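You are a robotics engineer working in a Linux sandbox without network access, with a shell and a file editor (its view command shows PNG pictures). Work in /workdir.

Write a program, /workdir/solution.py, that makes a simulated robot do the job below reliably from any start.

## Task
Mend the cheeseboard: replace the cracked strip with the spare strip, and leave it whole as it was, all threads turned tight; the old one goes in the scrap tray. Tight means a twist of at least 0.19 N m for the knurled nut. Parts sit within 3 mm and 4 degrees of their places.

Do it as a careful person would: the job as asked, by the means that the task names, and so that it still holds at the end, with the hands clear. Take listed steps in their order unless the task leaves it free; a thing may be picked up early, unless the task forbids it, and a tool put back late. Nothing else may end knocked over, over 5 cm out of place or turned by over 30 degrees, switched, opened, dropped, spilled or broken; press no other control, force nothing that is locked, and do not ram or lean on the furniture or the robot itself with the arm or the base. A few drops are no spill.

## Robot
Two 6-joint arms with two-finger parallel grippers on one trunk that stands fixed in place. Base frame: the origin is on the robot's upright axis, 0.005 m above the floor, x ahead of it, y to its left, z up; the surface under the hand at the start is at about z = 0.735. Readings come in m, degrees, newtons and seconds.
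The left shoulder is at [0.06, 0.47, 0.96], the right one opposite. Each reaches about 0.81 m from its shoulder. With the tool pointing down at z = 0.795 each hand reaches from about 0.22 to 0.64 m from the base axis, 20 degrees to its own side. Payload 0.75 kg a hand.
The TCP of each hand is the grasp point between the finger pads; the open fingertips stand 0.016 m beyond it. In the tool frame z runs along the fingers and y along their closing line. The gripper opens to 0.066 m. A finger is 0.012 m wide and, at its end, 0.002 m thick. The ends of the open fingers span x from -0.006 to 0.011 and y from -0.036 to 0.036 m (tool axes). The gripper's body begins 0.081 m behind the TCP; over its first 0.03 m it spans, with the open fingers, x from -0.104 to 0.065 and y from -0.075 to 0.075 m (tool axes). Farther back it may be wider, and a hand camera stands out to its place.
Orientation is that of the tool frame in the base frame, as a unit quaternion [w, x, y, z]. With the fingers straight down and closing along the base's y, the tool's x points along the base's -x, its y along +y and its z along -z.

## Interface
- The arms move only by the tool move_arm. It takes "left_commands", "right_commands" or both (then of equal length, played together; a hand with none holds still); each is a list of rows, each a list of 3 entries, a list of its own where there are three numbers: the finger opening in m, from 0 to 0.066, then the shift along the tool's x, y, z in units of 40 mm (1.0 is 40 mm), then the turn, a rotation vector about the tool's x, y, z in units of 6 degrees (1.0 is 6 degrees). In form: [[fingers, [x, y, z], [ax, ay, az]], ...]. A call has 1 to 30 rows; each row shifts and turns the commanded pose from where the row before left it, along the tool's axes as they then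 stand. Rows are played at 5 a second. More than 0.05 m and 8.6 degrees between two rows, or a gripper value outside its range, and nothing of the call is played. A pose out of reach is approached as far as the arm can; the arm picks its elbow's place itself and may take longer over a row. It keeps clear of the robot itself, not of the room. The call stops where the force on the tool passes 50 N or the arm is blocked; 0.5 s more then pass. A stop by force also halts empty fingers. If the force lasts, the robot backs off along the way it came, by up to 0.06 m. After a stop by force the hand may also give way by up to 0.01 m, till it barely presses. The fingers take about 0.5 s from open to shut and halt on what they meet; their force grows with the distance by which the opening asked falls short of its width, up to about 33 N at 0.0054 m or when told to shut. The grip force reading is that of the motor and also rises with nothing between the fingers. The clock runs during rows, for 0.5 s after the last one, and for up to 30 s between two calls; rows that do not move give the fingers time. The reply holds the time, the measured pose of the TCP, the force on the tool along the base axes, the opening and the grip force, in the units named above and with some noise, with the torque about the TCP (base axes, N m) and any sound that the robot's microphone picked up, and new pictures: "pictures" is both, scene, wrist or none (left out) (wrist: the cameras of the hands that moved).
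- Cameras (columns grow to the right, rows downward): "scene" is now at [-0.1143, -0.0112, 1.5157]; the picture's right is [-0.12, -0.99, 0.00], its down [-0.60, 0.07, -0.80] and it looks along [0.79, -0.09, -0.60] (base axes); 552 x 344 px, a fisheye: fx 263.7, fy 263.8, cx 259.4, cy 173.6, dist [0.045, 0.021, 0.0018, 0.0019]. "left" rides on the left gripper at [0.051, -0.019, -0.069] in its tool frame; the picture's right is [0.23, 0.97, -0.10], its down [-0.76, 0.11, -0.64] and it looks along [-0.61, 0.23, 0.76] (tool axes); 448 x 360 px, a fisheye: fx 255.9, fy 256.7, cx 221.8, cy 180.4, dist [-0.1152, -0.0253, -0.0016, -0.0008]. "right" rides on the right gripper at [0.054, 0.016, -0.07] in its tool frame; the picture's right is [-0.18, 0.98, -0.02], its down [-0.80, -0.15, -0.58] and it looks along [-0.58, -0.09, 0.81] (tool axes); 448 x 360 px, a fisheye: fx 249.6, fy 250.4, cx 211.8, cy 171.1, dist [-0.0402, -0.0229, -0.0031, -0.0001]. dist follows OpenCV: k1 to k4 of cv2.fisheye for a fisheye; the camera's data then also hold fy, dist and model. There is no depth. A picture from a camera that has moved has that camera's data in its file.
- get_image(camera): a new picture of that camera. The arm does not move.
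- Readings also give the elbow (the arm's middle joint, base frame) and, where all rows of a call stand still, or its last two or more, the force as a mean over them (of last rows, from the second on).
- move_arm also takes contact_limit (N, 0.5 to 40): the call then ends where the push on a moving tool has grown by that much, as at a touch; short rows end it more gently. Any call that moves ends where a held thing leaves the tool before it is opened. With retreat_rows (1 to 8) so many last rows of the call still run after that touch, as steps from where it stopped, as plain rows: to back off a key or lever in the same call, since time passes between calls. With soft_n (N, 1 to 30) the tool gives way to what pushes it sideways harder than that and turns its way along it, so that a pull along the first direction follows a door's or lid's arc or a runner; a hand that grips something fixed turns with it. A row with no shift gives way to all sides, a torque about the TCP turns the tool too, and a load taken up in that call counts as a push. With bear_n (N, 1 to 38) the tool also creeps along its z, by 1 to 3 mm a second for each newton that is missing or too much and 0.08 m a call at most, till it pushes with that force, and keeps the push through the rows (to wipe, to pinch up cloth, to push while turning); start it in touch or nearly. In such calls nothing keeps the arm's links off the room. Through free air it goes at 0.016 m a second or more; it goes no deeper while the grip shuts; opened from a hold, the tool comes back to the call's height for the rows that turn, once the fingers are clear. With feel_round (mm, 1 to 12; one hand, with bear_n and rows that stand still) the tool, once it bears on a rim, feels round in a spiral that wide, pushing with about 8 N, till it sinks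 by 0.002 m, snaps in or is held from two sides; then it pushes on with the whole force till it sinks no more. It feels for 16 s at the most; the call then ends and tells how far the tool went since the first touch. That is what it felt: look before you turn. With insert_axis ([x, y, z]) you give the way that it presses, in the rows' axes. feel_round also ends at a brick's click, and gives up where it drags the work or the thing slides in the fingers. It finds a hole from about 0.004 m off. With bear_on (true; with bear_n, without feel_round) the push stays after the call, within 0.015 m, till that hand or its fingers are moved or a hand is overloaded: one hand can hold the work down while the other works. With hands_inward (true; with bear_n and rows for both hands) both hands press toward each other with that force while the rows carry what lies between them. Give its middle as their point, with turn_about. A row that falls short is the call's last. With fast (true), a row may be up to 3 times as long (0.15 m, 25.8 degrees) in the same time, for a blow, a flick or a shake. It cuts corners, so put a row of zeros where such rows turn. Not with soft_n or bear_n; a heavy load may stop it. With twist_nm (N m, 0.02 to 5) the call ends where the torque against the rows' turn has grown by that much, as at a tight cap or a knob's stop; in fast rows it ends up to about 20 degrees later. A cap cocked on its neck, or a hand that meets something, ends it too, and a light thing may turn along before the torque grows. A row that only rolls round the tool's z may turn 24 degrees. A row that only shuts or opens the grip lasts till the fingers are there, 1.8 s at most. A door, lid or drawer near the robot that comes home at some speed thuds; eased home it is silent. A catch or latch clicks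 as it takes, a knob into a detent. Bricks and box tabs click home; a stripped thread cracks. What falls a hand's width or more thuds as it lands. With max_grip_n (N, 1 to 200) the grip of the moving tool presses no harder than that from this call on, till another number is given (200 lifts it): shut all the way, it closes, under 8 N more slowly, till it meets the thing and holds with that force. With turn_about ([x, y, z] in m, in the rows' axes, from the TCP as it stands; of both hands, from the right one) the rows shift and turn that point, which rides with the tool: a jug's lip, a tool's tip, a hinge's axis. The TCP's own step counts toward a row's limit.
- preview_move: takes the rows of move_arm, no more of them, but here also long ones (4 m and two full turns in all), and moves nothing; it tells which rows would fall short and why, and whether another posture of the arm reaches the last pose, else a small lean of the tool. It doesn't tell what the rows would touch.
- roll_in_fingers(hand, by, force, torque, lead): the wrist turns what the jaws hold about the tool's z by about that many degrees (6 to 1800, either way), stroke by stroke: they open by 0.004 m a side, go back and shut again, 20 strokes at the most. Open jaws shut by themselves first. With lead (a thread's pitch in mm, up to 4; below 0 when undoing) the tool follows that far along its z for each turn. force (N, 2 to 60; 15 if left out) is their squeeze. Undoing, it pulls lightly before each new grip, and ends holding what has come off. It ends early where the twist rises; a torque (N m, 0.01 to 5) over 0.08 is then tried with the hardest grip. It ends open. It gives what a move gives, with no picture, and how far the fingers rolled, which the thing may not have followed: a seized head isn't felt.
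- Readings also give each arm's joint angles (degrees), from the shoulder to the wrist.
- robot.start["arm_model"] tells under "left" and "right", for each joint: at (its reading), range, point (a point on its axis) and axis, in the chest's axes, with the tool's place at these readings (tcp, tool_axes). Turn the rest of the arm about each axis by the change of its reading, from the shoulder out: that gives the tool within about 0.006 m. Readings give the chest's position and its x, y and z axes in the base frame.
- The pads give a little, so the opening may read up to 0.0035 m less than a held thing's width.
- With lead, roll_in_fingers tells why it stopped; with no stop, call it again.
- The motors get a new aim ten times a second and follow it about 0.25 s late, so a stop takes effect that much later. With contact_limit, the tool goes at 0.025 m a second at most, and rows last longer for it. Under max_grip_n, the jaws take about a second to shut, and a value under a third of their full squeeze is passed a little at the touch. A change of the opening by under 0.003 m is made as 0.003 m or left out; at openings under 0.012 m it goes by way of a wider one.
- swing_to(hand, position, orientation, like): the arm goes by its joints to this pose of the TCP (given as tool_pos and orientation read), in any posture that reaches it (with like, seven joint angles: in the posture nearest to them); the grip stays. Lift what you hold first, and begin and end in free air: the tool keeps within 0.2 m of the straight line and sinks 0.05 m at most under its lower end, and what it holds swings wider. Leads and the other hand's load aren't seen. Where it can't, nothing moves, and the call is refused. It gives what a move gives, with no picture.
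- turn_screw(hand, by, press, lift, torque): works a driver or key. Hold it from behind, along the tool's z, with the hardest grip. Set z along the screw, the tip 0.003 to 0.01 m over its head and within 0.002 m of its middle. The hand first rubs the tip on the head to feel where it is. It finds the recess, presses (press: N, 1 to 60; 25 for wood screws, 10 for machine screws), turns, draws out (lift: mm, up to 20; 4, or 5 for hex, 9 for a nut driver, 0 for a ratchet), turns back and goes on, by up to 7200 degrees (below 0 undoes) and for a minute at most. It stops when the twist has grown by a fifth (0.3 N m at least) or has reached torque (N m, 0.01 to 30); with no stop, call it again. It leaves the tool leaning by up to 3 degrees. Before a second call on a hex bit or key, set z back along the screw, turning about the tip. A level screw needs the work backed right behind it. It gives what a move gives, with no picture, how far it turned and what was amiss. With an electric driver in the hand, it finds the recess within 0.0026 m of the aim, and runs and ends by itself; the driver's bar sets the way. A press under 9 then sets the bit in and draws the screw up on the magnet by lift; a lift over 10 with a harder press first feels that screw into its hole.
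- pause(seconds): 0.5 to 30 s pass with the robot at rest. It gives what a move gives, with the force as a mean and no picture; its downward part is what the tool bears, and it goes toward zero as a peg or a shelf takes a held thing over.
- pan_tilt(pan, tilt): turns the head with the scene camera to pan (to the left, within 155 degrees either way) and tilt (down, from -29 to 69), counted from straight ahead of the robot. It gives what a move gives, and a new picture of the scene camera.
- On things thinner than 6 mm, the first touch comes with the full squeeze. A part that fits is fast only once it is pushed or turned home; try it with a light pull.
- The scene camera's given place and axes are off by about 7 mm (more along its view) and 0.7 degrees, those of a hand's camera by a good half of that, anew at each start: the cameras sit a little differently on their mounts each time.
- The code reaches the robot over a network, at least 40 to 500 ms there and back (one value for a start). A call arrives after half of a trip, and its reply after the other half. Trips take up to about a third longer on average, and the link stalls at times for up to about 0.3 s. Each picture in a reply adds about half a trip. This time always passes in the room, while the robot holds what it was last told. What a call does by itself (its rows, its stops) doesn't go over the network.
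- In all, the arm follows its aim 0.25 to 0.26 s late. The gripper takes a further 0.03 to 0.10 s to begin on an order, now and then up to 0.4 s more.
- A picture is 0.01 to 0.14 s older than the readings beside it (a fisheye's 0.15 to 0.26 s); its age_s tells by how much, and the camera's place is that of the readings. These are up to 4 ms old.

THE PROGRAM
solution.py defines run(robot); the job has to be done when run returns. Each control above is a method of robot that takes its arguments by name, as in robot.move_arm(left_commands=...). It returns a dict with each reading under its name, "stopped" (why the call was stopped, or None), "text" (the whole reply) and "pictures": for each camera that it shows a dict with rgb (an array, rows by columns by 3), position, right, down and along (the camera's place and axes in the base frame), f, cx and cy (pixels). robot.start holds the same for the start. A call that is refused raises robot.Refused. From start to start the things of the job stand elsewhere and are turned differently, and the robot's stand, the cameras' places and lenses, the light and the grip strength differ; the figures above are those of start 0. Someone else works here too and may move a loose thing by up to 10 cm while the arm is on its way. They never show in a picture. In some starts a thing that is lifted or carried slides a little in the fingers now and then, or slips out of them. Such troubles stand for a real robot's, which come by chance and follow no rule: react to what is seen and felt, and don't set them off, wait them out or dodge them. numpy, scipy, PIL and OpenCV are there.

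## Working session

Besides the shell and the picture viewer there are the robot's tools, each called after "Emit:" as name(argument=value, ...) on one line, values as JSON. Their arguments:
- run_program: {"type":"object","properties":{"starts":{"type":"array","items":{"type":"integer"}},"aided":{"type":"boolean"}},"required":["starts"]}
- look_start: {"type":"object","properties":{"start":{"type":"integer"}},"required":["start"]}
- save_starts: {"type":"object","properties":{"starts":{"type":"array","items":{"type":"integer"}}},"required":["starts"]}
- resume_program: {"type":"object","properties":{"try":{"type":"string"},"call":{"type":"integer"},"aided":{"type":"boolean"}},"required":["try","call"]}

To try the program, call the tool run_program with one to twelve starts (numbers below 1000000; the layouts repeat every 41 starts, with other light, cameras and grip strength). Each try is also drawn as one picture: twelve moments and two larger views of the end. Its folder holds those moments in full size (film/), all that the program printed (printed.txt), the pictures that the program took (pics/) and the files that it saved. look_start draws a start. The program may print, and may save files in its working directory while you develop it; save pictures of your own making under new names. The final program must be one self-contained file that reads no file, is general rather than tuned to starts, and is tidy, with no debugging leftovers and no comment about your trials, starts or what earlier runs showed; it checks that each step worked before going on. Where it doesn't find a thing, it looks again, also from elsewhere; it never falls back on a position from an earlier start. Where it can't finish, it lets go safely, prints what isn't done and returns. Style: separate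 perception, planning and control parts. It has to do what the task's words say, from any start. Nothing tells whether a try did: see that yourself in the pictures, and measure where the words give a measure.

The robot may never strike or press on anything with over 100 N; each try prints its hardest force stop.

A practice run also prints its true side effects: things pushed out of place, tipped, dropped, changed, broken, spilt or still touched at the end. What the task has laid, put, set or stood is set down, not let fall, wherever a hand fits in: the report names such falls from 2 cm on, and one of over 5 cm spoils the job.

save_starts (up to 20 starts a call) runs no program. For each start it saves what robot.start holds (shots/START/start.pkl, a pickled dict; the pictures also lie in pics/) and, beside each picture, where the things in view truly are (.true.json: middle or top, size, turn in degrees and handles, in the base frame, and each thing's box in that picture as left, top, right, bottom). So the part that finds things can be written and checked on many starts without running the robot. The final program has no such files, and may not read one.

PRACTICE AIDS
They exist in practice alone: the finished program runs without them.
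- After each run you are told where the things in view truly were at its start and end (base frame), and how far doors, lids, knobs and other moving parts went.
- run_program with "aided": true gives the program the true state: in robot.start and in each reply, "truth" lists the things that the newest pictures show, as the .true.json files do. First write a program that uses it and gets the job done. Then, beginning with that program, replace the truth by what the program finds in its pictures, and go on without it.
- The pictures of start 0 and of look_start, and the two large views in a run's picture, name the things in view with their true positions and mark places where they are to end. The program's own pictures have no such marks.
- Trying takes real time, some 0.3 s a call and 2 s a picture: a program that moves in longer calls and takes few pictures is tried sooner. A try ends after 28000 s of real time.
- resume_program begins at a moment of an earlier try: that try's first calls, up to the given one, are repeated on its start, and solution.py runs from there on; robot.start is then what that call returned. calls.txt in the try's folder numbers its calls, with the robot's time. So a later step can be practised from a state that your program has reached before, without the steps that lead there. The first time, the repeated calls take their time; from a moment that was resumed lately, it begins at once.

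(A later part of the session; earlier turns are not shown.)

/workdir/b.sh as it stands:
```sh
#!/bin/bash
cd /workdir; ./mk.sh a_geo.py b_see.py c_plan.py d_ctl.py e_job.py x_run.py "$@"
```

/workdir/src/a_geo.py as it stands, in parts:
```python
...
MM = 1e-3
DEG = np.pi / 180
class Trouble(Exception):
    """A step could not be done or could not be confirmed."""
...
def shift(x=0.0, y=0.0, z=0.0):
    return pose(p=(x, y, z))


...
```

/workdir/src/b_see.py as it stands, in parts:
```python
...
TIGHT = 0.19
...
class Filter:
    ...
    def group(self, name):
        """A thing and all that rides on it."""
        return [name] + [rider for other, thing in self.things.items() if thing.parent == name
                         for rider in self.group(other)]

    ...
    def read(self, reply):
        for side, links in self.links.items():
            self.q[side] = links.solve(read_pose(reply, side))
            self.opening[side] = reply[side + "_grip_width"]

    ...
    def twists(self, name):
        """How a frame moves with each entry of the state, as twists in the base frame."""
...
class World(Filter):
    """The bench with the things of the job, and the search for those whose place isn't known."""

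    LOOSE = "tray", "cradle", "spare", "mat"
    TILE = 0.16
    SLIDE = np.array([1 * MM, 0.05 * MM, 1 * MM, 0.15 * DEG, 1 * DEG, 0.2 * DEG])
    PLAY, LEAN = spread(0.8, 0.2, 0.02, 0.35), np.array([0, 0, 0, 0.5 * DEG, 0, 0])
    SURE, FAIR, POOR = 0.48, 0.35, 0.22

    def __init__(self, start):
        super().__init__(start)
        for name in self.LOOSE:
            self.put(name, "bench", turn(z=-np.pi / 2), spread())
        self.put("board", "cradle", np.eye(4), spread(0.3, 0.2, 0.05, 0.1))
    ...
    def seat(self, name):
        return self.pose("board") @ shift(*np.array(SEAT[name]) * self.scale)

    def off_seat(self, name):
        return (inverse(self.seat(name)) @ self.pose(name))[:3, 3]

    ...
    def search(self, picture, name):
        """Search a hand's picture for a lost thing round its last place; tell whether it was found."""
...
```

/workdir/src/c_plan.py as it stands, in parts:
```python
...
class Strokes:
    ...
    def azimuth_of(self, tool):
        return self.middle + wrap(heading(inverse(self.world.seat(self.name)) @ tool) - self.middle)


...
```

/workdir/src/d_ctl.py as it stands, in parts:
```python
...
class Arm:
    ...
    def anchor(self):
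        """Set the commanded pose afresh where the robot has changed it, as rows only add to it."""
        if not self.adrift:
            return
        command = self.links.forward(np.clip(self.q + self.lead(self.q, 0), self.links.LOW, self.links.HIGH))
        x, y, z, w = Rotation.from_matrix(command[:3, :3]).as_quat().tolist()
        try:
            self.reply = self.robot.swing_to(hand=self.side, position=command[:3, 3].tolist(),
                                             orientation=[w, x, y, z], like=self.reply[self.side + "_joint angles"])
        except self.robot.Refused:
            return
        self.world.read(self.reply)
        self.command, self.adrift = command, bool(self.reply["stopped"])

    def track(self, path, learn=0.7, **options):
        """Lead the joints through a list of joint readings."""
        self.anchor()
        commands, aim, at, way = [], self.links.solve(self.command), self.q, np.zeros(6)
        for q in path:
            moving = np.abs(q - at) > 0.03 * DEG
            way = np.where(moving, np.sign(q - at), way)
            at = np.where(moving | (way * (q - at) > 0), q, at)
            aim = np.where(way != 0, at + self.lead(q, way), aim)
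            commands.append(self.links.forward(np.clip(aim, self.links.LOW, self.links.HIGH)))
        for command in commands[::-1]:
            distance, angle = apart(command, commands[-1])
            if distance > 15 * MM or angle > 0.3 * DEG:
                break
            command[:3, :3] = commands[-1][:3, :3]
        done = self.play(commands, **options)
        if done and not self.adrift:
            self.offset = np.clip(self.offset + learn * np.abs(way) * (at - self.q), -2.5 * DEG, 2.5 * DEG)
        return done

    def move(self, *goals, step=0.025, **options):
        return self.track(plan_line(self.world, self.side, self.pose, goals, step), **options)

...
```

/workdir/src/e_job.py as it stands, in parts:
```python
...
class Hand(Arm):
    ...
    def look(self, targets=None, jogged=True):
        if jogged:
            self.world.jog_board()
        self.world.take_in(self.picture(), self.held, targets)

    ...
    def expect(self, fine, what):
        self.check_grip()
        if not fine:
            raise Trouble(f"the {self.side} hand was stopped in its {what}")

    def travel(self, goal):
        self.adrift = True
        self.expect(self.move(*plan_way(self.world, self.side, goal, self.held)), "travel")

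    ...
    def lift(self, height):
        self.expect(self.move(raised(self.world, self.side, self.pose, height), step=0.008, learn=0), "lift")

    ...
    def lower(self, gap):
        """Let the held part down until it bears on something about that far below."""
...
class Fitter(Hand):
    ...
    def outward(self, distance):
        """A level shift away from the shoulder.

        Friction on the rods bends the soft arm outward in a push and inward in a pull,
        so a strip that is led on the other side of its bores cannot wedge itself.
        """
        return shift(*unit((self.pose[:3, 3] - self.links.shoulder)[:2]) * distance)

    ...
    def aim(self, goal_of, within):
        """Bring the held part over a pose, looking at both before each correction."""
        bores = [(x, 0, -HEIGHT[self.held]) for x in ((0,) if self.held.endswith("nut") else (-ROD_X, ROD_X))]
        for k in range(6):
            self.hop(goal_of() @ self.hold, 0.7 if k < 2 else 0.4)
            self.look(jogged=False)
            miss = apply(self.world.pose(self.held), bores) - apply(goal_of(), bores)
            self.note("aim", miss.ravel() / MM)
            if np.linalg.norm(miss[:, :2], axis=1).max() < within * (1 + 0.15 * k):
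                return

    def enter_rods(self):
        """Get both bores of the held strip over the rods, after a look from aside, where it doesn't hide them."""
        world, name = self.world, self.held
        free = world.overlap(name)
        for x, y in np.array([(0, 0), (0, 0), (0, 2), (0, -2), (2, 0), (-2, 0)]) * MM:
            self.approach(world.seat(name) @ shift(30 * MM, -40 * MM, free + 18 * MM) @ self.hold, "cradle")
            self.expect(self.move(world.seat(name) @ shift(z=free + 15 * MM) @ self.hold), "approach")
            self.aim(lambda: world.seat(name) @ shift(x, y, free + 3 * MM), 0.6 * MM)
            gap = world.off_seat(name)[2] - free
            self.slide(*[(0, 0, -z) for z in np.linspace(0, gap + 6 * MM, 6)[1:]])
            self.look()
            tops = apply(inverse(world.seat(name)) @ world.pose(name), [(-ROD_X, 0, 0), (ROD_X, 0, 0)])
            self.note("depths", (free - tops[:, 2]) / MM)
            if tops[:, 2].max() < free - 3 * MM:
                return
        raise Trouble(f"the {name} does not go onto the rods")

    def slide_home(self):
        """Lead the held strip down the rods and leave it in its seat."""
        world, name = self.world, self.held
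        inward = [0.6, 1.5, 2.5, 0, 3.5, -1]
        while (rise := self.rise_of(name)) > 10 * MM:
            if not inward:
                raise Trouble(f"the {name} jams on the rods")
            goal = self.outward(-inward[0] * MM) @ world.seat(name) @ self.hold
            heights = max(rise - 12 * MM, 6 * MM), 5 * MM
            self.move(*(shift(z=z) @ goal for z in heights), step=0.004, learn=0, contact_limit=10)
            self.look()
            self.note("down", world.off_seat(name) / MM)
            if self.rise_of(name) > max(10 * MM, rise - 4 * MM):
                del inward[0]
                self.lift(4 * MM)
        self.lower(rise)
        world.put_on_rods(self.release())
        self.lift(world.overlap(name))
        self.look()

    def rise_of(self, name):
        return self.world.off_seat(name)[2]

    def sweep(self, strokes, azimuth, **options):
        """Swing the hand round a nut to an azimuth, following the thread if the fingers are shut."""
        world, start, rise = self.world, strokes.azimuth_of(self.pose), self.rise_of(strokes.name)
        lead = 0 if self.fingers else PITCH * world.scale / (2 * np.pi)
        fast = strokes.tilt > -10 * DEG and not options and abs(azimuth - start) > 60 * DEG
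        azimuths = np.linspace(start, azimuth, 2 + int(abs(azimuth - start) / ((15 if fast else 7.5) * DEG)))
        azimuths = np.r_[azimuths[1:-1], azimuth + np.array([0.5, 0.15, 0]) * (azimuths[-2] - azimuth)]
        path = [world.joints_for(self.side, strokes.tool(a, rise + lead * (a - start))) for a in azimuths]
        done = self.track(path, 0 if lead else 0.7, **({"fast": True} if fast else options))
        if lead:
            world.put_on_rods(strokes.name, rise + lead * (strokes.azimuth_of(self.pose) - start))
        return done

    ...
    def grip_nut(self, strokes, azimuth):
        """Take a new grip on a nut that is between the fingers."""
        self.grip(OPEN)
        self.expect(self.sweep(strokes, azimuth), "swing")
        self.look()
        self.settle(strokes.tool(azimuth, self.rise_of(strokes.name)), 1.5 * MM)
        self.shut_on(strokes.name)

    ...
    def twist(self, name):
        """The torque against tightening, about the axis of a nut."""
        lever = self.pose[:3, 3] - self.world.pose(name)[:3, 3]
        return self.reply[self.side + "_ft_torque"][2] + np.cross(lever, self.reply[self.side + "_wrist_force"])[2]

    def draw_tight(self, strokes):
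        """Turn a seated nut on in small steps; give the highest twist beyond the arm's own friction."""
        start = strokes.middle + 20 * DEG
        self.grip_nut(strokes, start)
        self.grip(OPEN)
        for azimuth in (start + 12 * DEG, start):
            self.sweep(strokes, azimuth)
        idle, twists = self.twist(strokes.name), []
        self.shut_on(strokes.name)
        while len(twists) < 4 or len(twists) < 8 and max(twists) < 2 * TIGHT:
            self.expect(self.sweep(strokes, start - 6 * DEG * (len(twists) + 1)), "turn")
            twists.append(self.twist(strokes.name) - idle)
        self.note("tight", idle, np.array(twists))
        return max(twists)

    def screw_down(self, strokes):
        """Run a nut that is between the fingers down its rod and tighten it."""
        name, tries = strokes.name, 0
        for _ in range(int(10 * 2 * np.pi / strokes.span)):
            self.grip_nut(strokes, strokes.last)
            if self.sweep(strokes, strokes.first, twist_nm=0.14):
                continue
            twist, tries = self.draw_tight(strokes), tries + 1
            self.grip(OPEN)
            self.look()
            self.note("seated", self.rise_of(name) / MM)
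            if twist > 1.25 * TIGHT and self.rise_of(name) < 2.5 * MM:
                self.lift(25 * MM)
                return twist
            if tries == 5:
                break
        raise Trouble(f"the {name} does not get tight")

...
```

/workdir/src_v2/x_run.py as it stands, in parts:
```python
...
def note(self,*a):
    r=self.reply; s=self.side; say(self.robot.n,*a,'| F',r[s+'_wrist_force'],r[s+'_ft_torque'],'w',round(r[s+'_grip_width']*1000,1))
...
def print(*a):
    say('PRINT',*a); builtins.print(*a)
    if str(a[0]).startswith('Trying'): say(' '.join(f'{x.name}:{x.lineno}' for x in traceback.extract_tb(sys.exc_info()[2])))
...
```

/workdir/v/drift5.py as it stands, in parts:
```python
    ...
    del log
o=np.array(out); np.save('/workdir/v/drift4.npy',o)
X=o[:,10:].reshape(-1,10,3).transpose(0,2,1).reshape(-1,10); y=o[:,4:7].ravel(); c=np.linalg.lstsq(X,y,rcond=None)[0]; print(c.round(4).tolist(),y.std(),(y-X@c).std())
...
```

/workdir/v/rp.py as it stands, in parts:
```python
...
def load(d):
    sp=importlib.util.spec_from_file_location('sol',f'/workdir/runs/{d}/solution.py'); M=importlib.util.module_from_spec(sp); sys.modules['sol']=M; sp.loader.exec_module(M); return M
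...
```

```bash
cd /workdir; for r in 41 78; do grep -B3 -A6 "near nut is not seen" runs/027_start$r/out.txt | sed 's/  */ /g' | cut -c1-160; done; grep -B4 -A6 "slipped out" runs/027_start{65,9}/out.txt -h | sed 's/  */ /g' | cut -c1-150; python3 - <<'E'
import re,glob,numpy as np
np.set_printoptions(precision=1,suppress=True,linewidth=200)
for f in sorted(glob.glob('/workdir/runs/02[357]*/out.txt')):
    prev=None
    for l in open(f):
        if l.startswith('=== step'): st=' '.join(l.split()[3:5])
        if ' look' in l:
            m=re.search(r'hold \[(.*?)\]',l); h=np.array(m.group(1).split(),float) if m else None
            if h is not None and prev is not None and 'nut' not in st and 'near' not in st and 'far' not in st and np.abs(h-prev)[:3].max()>2.5: print(f.split('/')[3],l.split()[0],st,h-prev)
            prev=h
E
```

```text
636 t 1219 lookl 0.2s ('near nut',) mat:0.59 near n:0.74 far nu:0.73 
639 t 1222 lookl 0.3s ('near nut',) mat:0.65 far nu:0.73 
 truth near nut d[51. 3. 0.] tilt0 yaw-19.0
PRINT Trying again, as the near nut is not seen in its place.
attempt:1849 fit_nut:1817 fetch:1803 pick_up:1436 approach:1401 look:1374 g:1954 take_in:1924 take_in:986
 find left near nut True moved [-50.77 -63.47 -1.43] yaw -179 face 0 support 0.73 scale 0.936
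648 t 1240 lookl 0.1s ('near nut',) cradle:0.65 mat:0.57 near n:0.79 far nu:0.90 
651 t 1243 lookl 0.2s ('near nut',) mat:0.58 near n:0.70 far nu:0.91 
653 t 1247 lookl 0.1s near n:0.62 far nu:0.92 
656 t 1250 lookl 0.4s near n:0.54 far nu:0.91 | hold [-1.24 0. -7.21 0.11 0.6 0. ]
399 t 851 lookl 0.2s ('near nut',) mat:0.66 near n:0.85 far nu:0.85 
402 t 854 lookl 0.2s ('near nut',) mat:0.64 far nu:0.85 
 truth near nut d[ 54. -10. -1.] tilt0 yaw-141.0
PRINT Trying again, as the near nut is not seen in its place.
attempt:1849 fit_nut:1817 fetch:1803 pick_up:1436 approach:1401 look:1374 g:1954 take_in:1924 take_in:986
 find left near nut True moved [-59.45 -67.97 -0.92] yaw -179 face 0 support 0.83 scale 0.932
411 t 872 lookl 0.2s ('near nut',) cradle:0.50 mat:0.71 near n:0.86 far nu:0.90 
414 t 875 lookl 0.1s ('near nut',) cradle:0.54 mat:0.70 near n:0.76 far nu:0.89 
416 t 879 lookl 0.1s mat:0.57 near n:0.69 far nu:0.82 
419 t 882 lookl 0.5s cradle:0.48 mat:0.65 near n:0.62 far nu:0.85 | hold [ 0.11 0.01 -7.17 -0.03 0.55 -0. ]
256 t 574 lookl 0.5s cradle:0.80 handle:0.74 | hold [ 5.13 0.22 -11.39 -0.02 -12.03 -0.06]
 truth handle d[ 2. 4. -4.] tilt0 yaw-86.0
 STOP 258 stopped in row 20 (left hand): the held thing left the tool; the commanded pose is now the measured one
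 TEXT 258 ['heard: thud', 'stopped in row 20 (left hand): the held thing left the tool; the commanded pose is now the measured one']
PRINT Trying again, as the handle slipped out.
attempt:1849 set_aside:1759 park:1746 set_down:1465 approach:1400 travel:1389 expect:1383 check_grip:1380
 find left handle True moved [ 1.3 0.38 -1.22] yaw -87 face 0 support 0.59 scale 1.038
266 t 600 lookl 0.2s ('handle',) spare:0.81 mat:0.73 handle:0.65 near n:0.78 far nu:0.70 
269 t 603 lookl 0.2s ('handle',) spare:0.82 mat:0.76 handle:0.60 near n:0.79 far nu:0.66 
271 t 607 lookl 0.1s spare:0.84 mat:0.86 handle:0.75 far nu:0.68 
274 t 611 lookl 0.4s spare:0.83 mat:0.70 handle:0.79 | hold [-12.2 0.13 -10.34 -0.61 -24.66 0.04]
--
155 pull 0 rise 6.58 seen 11.54 hand 6.82 | F [3.9, -4.0, 2.6] [0.15, 0.08, 0.03] w 24.80
157 pull 1 rise 6.58 seen 14.60 hand 10.11 | F [-6.8, 13.2, -4.2] [-0.15, -0.09, -0.02] w 24.80
 STOP 160 stopped in row 28 (left hand): the held thing left the tool; the commanded pose is now the measured one
 TEXT 160 ['heard: thud', 'stopped in row 28 (left hand): the held thing left the tool; the commanded pose is now the measured one']
PRINT Trying again, as the far nut slipped out.
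attempt:1849 set_aside:1759 park:1746 set_down:1465 approach:1400 travel:1389 expect:1383 check_grip:1380
 find left far nut True moved [ 2.9 0.3 -0.88] yaw -179 face 0 support 0.81 scale 1.013
168 t 457 lookl 0.2s ('far nut',) cradle:0.54 spare:0.69 far nu:0.83 
171 t 462 lookl 0.1s ('far nut',) cradle:0.49 spare:0.60 far nu:0.82 
173 t 466 lookl 0.2s cradle:0.42 spare:0.78 far nu:0.74 
176 t 470 lookl 0.4s cradle:0.48 spare:0.71 far nu:0.73 | hold [ -0.36 -0.12 -7.48 0.1 -20.09 0.01]
--
242 t 619 lookl 0.4s cradle:0.76 cracke:0.78 maple:0.64 far nu:0.54 | hold [ 5.43 -0.04 -12.49 0.15 -11.98 0.11]
 truth cracked d[-1. 0. -2.] tilt1 yaw-88.0
 STOP 244 stopped in row 13 (left hand): the held thing left the tool; the commanded pose is now the measured one
 TEXT 244 ['heard: thud', 'stopped in row 13 (left hand): the held thing left the tool; the commanded pose is now the measured one']
PRINT Trying again, as the cracked slipped out.
attempt:1849 scrap:1781 set_down:1465 approach:1400 travel:1389 expect:1383 check_grip:1380
 find left cracked True moved [ 4.82 11.66 -1.14] yaw -87 face 0 support 0.54 scale 1.011
256 t 659 lookr 0.3s ('cracked',) cradle:0.64 cracke:0.67 
259 t 663 lookr 0.1s ('cracked',) tray:0.73 cradle:0.71 cracke:0.75 
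261 t 667 lookr 0.1s tray:0.69 cradle:0.66 cracke:0.77 
264 t 672 lookr 0.4s cradle:0.68 cracke:0.85 | hold [ 11.86 -0.05 -12.75 38.39 -0.29 175.77]
025_start41 486 fit_strip handle [-0.5 -0.1  2.9  0.1  1.7 -0.2]
025_start49 169 scrap cracked [ 0.1 -0.1  3.5 -0.1  0.6 -0.1]
025_start49 271 fit_strip handle [-0.  -0.   3.7  0.1  0.4 -0.4]
025_start65 372 fit_strip maple [ 0.2 -0.1  3.2 -0.2  0.4 -0.2]
025_start65 476 fit_strip handle [-0.  -0.   4.5 -0.2 -0.5 -0.3]
025_start65 866 fit_strip handle [-0.4  0.   3.4  0.1  0.4  0.1]
025_start65 965 fit_strip handle [-0.4 -0.   2.8 -0.   0.2  0. ]
025_start9 194 set_aside maple [-0.2  0.   3.3 -0.2  0.   0. ]
025_start9 383 fit_strip handle [ 0.6 -0.2  4.4 -0.4  0.9 -0.4]
025_start9 675 fit_strip handle [-0.1 -0.   5.1 -0.1  0.4 -0.1]
027_start45 381 fit_strip maple [-4.8 -0.2 -2.1 -0.1 -1.1  0.1]
027_start61 330 fit_strip spare [-1.7 -0.8 -2.7 -0.   1.1 -0.4]
027_start9 327 fit_strip maple [-0.1 -0.1  3.  -0.1  0.5 -0. ]
```

```bash
cd /workdir; python3 - <<'E'
import sys; sys.path.insert(0,'/workdir/v'); from ed import sub
sub('b_see.py','SLIDE = np.array([1 * MM, 0.05 * MM,','SLIDE = np.array([0.3 * MM, 0.05 * MM,')
sub('e_job.py','''        inward = [0.6, 1.5, 2.5, 0, 3.5, -1]
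        while (rise := self.rise_of(name)) > 10 * MM:
            if not inward:
                raise Trouble(f"the {name} jams on the rods")
            goal = self.outward(-inward[0] * MM) @ world.seat(name) @ self.hold
            heights = max(rise - 12 * MM, 6 * MM), 5 * MM
            self.move(*(shift(z=z) @ goal for z in heights), step=0.004, learn=0, contact_limit=10)
            self.look()
            self.note("down", world.off_seat(name) / MM)
            if self.rise_of(name) > max(10 * MM, rise - 4 * MM):
                del inward[0]
                self.lift(4 * MM)
        self.lower(rise)
''','''        inward = [0.6, 1.5, 0, 2.5, -1, 3.5]
        while (rise := self.rise_of(name)) > 11 * MM:
            if not inward:
                raise Trouble(f"the {name} jams on the rods")
            goal = shift(z=rise - 10 * MM) @ self.outward(-inward[0] * MM) @ world.seat(name) @ self.hold
            self.expect(self.move(goal, step=0.004, learn=0), "way down")
            self.note("down", world.off_seat(name) / MM)
            if self.rise_of(name) > rise - 3 * MM:
                del inward[0]
                self.lift(4 * MM)
                self.anchor()
                self.look()
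            elif self.rise_of(name) <= 11 * MM:
                self.look()
        self.lower(rise)
''')
sub('e_job.py','(0, 2), (0, -2), (2, 0), (-2, 0)]','(-1.7, 0), (1.7, 0), (0, 1.7), (0, -1.7)]')
sub('e_job.py','''.max() < within * (1 + 0.15 * k):''','''.max() < within * (1 + 0.15 * k) and miss[:, 2].min() > -2 * MM:''')
sub('e_job.py','''        self.adrift = True
''','''        self.anchor()
''')
sub('d_ctl.py','''        """Set the commanded pose afresh where the robot has changed it, as rows only add to it."""
        if not self.adrift:
            return
''','''        """Set the commanded pose afresh. Rows only add to it, and the robot shifts it at stops and touches."""
''')
sub('d_ctl.py','''        self.anchor()
        commands''','''        if self.adrift:
            self.anchor()
        commands''')
sub('e_job.py','''    def sweep(self, strokes, azimuth, **options):
        """Swing the hand round a nut to an azimuth, following the thread if the fingers are shut."""
        world, start, rise = self.world, strokes.azimuth_of(self.pose), self.rise_of(strokes.name)
''','''    def sweep(self, strokes, azimuth, above=0.0, **options):
        """Swing the hand round a nut to an azimuth, following the thread if the fingers are shut."""
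        world, start, rise = self.world, strokes.azimuth_of(self.pose), self.rise_of(strokes.name) + above
''')
sub('e_job.py','''        self.expect(self.sweep(strokes, azimuth), "swing")
''','''        self.anchor()
        self.expect(self.sweep(strokes, azimuth, 5 * MM), "swing")
''')
sub('e_job.py','''        while len(twists) < 4 or len(twists) < 8 and max(twists) < 2 * TIGHT:
            self.expect(self.sweep(strokes, start - 6 * DEG * (len(twists) + 1)), "turn")
            twists.append(self.twist(strokes.name) - idle)
        self.note("tight", idle, np.array(twists))
        return max(twists)
''','''        for count in range(1, 9):
            if not self.sweep(strokes, start - 6 * DEG * count):
                break
            highest = max(highest, self.twist(strokes.name) - idle)
            self.note("tight", idle, self.twist(strokes.name) - idle)
            if count >= 3 and highest > 1.7 * TIGHT:
                break
        return highest
''')
sub('e_job.py','idle, twists = self.twist(strokes.name), []','idle, highest = self.twist(strokes.name), 0.0')
sub('e_job.py','if twist > 1.25 * TIGHT and','if twist > TIGHT * (1.3 if tries < 4 else 1) and')
E
./b.sh; python3 - <<'E'
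import re,glob,pickle,numpy as np
for f in sorted(glob.glob('/workdir/runs/02[1-7]*/out.txt')):
    t=open(f).read(); ms=list(re.finditer(r'STOP (\d+) .*held thing left.*\n(?:.*\n){1,3}?PRINT Trying again, as the (.*) slipped',t))
    if not ms: continue
    log=pickle.load(open(f[:-7]+'log.pkl','rb'))
    for m in ms:
        n=int(m.group(1)); nm=m.group(2).split()[-1]; s='left' if 'left_commands' in log[n][1] else 'right'
        nxt=[[(x['centre'],x['tilt'],x['yaw']) for x in r.get('truth') or [] if nm in x['name']] for _,_,r in log[n+1:n+14] if r.get('pictures')]
        print(f.split('/')[3],n,m.group(2),log[n][2][s+'_tool_pos'],nxt[-1:] )
E
```

```text
022_start4 202 handle [0.423, 0.2911, 0.8075] [[([0.422, 0.286, 0.768], 0, -90.0)]]
022_start5 325 maple [0.3182, 0.2656, 0.8783] [[([0.422, 0.109, 0.806], 0, -94.0), ([0.314, 0.3, 0.771], 0, -95.0)]]
023_start9 199 cracked [0.3715, 0.089, 0.9184] [[([0.372, 0.09, 0.849], 0, -88.0)]]
025_start41 324 cracked [0.5027, 0.0804, 0.9551] [[([0.394, 0.065, 0.811], 0, -89.0)]]
025_start9 210 cracked [0.3709, 0.0924, 0.8992] [[([0.372, 0.089, 0.985], 0, -89.0)]]
025_start9 907 far nut [0.3448, 0.2836, 0.9019] [[([0.37, 0.166, 0.948], 0, -144.0), ([0.348, 0.281, 0.775], 0, -131.0)]]
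027_start65 258 handle [0.4459, 0.3267, 0.8611] [[([0.444, 0.324, 0.765], 0, -87.0)]]
027_start9 160 far nut [0.3408, 0.281, 0.9129] [[([0.308, 0.514, 0.76], 0, 69.0), ([0.343, 0.283, 0.76], 0, -150.0)]]
027_start9 244 cracked [0.2618, 0.0343, 0.8515] [[([0.266, 0.048, 0.763], 0, -87.0)]]
```

```bash
cd /workdir; python3 - <<'E'
import cv2,numpy as np,glob,re
t=open('runs/027_start76/out.txt').read()
ns=[int(x) for x in re.findall(r'^(\d+) t \d+ look',t,re.M)]; print(ns[:8]); print(sorted(glob.glob('runs/027_start76/o0[01]*.jpg')))
fs=sorted(glob.glob('runs/027_start76/o0[01]*.jpg'))
ims=[cv2.resize(cv2.imread(f),(672,540)) for f in fs[1:7]]
cv2.imwrite('v/a.png',np.vstack([np.hstack(ims[:3]),np.hstack(ims[3:6])]))
E
```

```text
[24, 29, 32, 36, 40, 45, 51, 56]
['runs/027_start76/o005.jpg', 'runs/027_start76/o008.jpg', 'runs/027_start76/o013.jpg', 'runs/027_start76/o016.jpg', 'runs/027_start76/o019.jpg']Traceback (most recent call last):
  File "<stdin>", line 6, in <module>
    return _nx.concatenate(arrs, 0, dtype=dtype, casting=casting)
           ~~~~~~~~~~~~~~~^^^^^^^^^^^^^^^^^^^^^^^^^^^^^^^^^^^^^^^
ValueError: all the input array dimensions except for the concatenation axis must match exactly, but along dimension 1, the array at index 0 has size 2016 and the array at index 1 has size 672
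```

View /workdir/v/a.png

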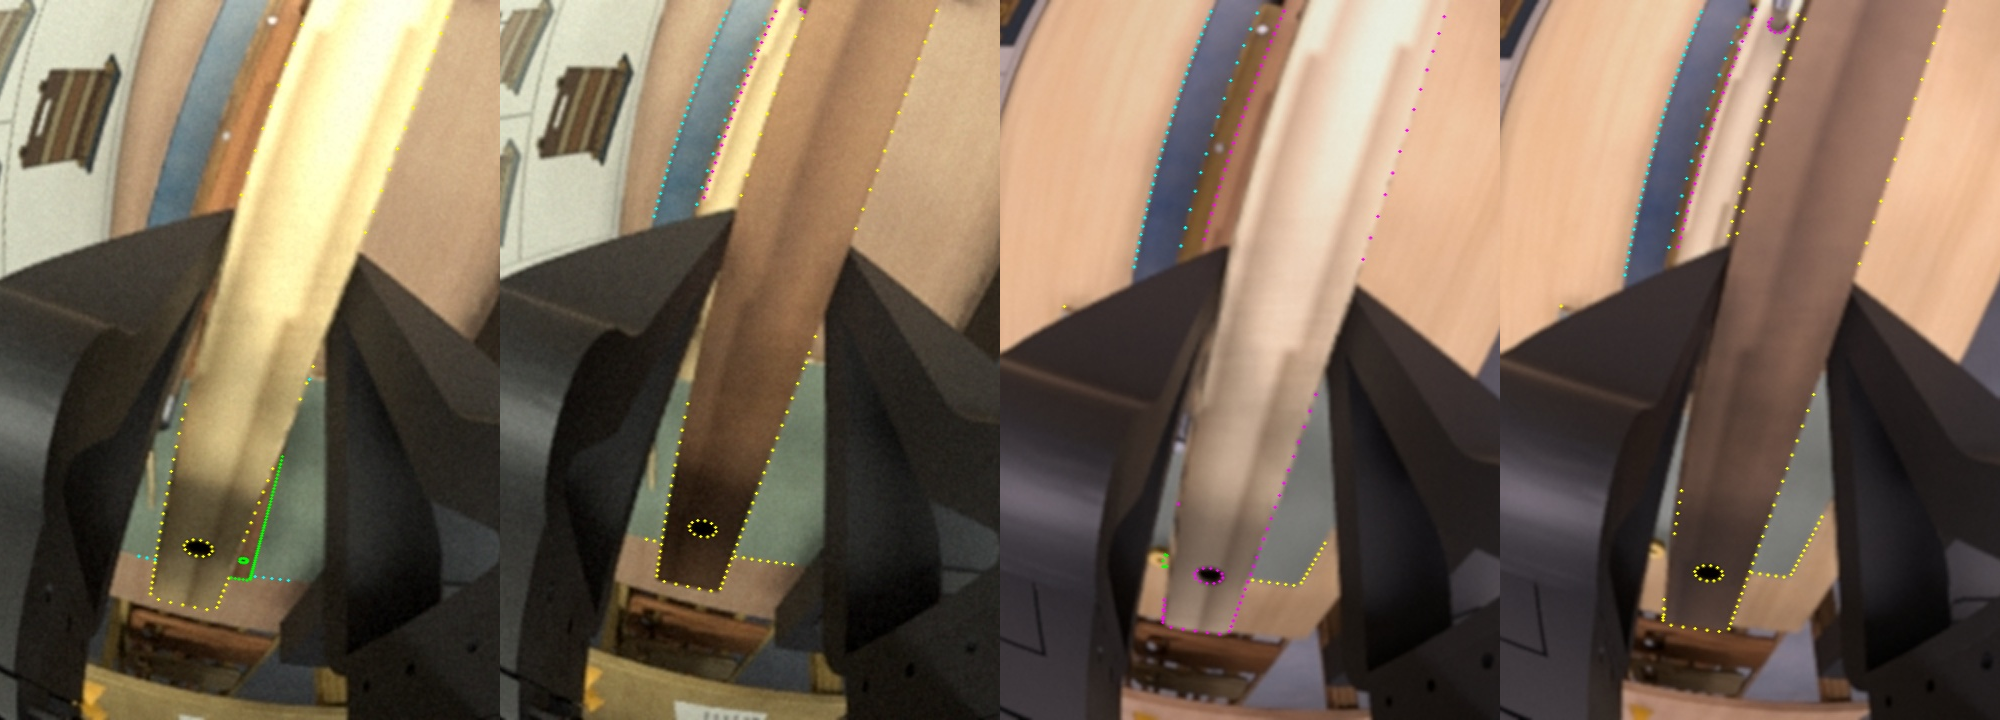

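```bash
cd /workdir && wc -l src/*.py && cat b.sh mk.sh && cat mockall.sh
```

```text
   134 src/a_geo.py
   855 src/b_see.py
   256 src/c_plan.py
   106 src/d_ctl.py
   544 src/e_job.py
    33 src/x_dev.py
    35 src/x_e3.py
    18 src/x_e4.py
    40 src/x_e5.py
    14 src/x_e6.py
    23 src/x_e7.py
     1 src/x_e8.py
    18 src/x_e9.py
    97 src/x_run.py
  2174 total
#!/bin/bash
cd /workdir; ./mk.sh a_geo.py b_see.py c_plan.py d_ctl.py e_job.py x_run.py "$@"
#!/bin/bash
# concatenate development modules from src/ into solution.py
cd /workdir/src; cat "$@" | grep -v -E '^from [a-z]_[a-z_0-9]* import' > /workdir/solution.py
python3 -m py_compile /workdir/solution.py
export OMP_NUM_THREADS=1; python3 mock.py $(seq 0 19) > v/m1.txt 2>&1 & python3 mock.py $(seq 20 39) > v/m2.txt 2>&1; wait; cat v/m1.txt v/m2.txt > v/m.txt; grep -c ' ok ' v/m.txt; grep -v ' ok ' v/m.txt
```

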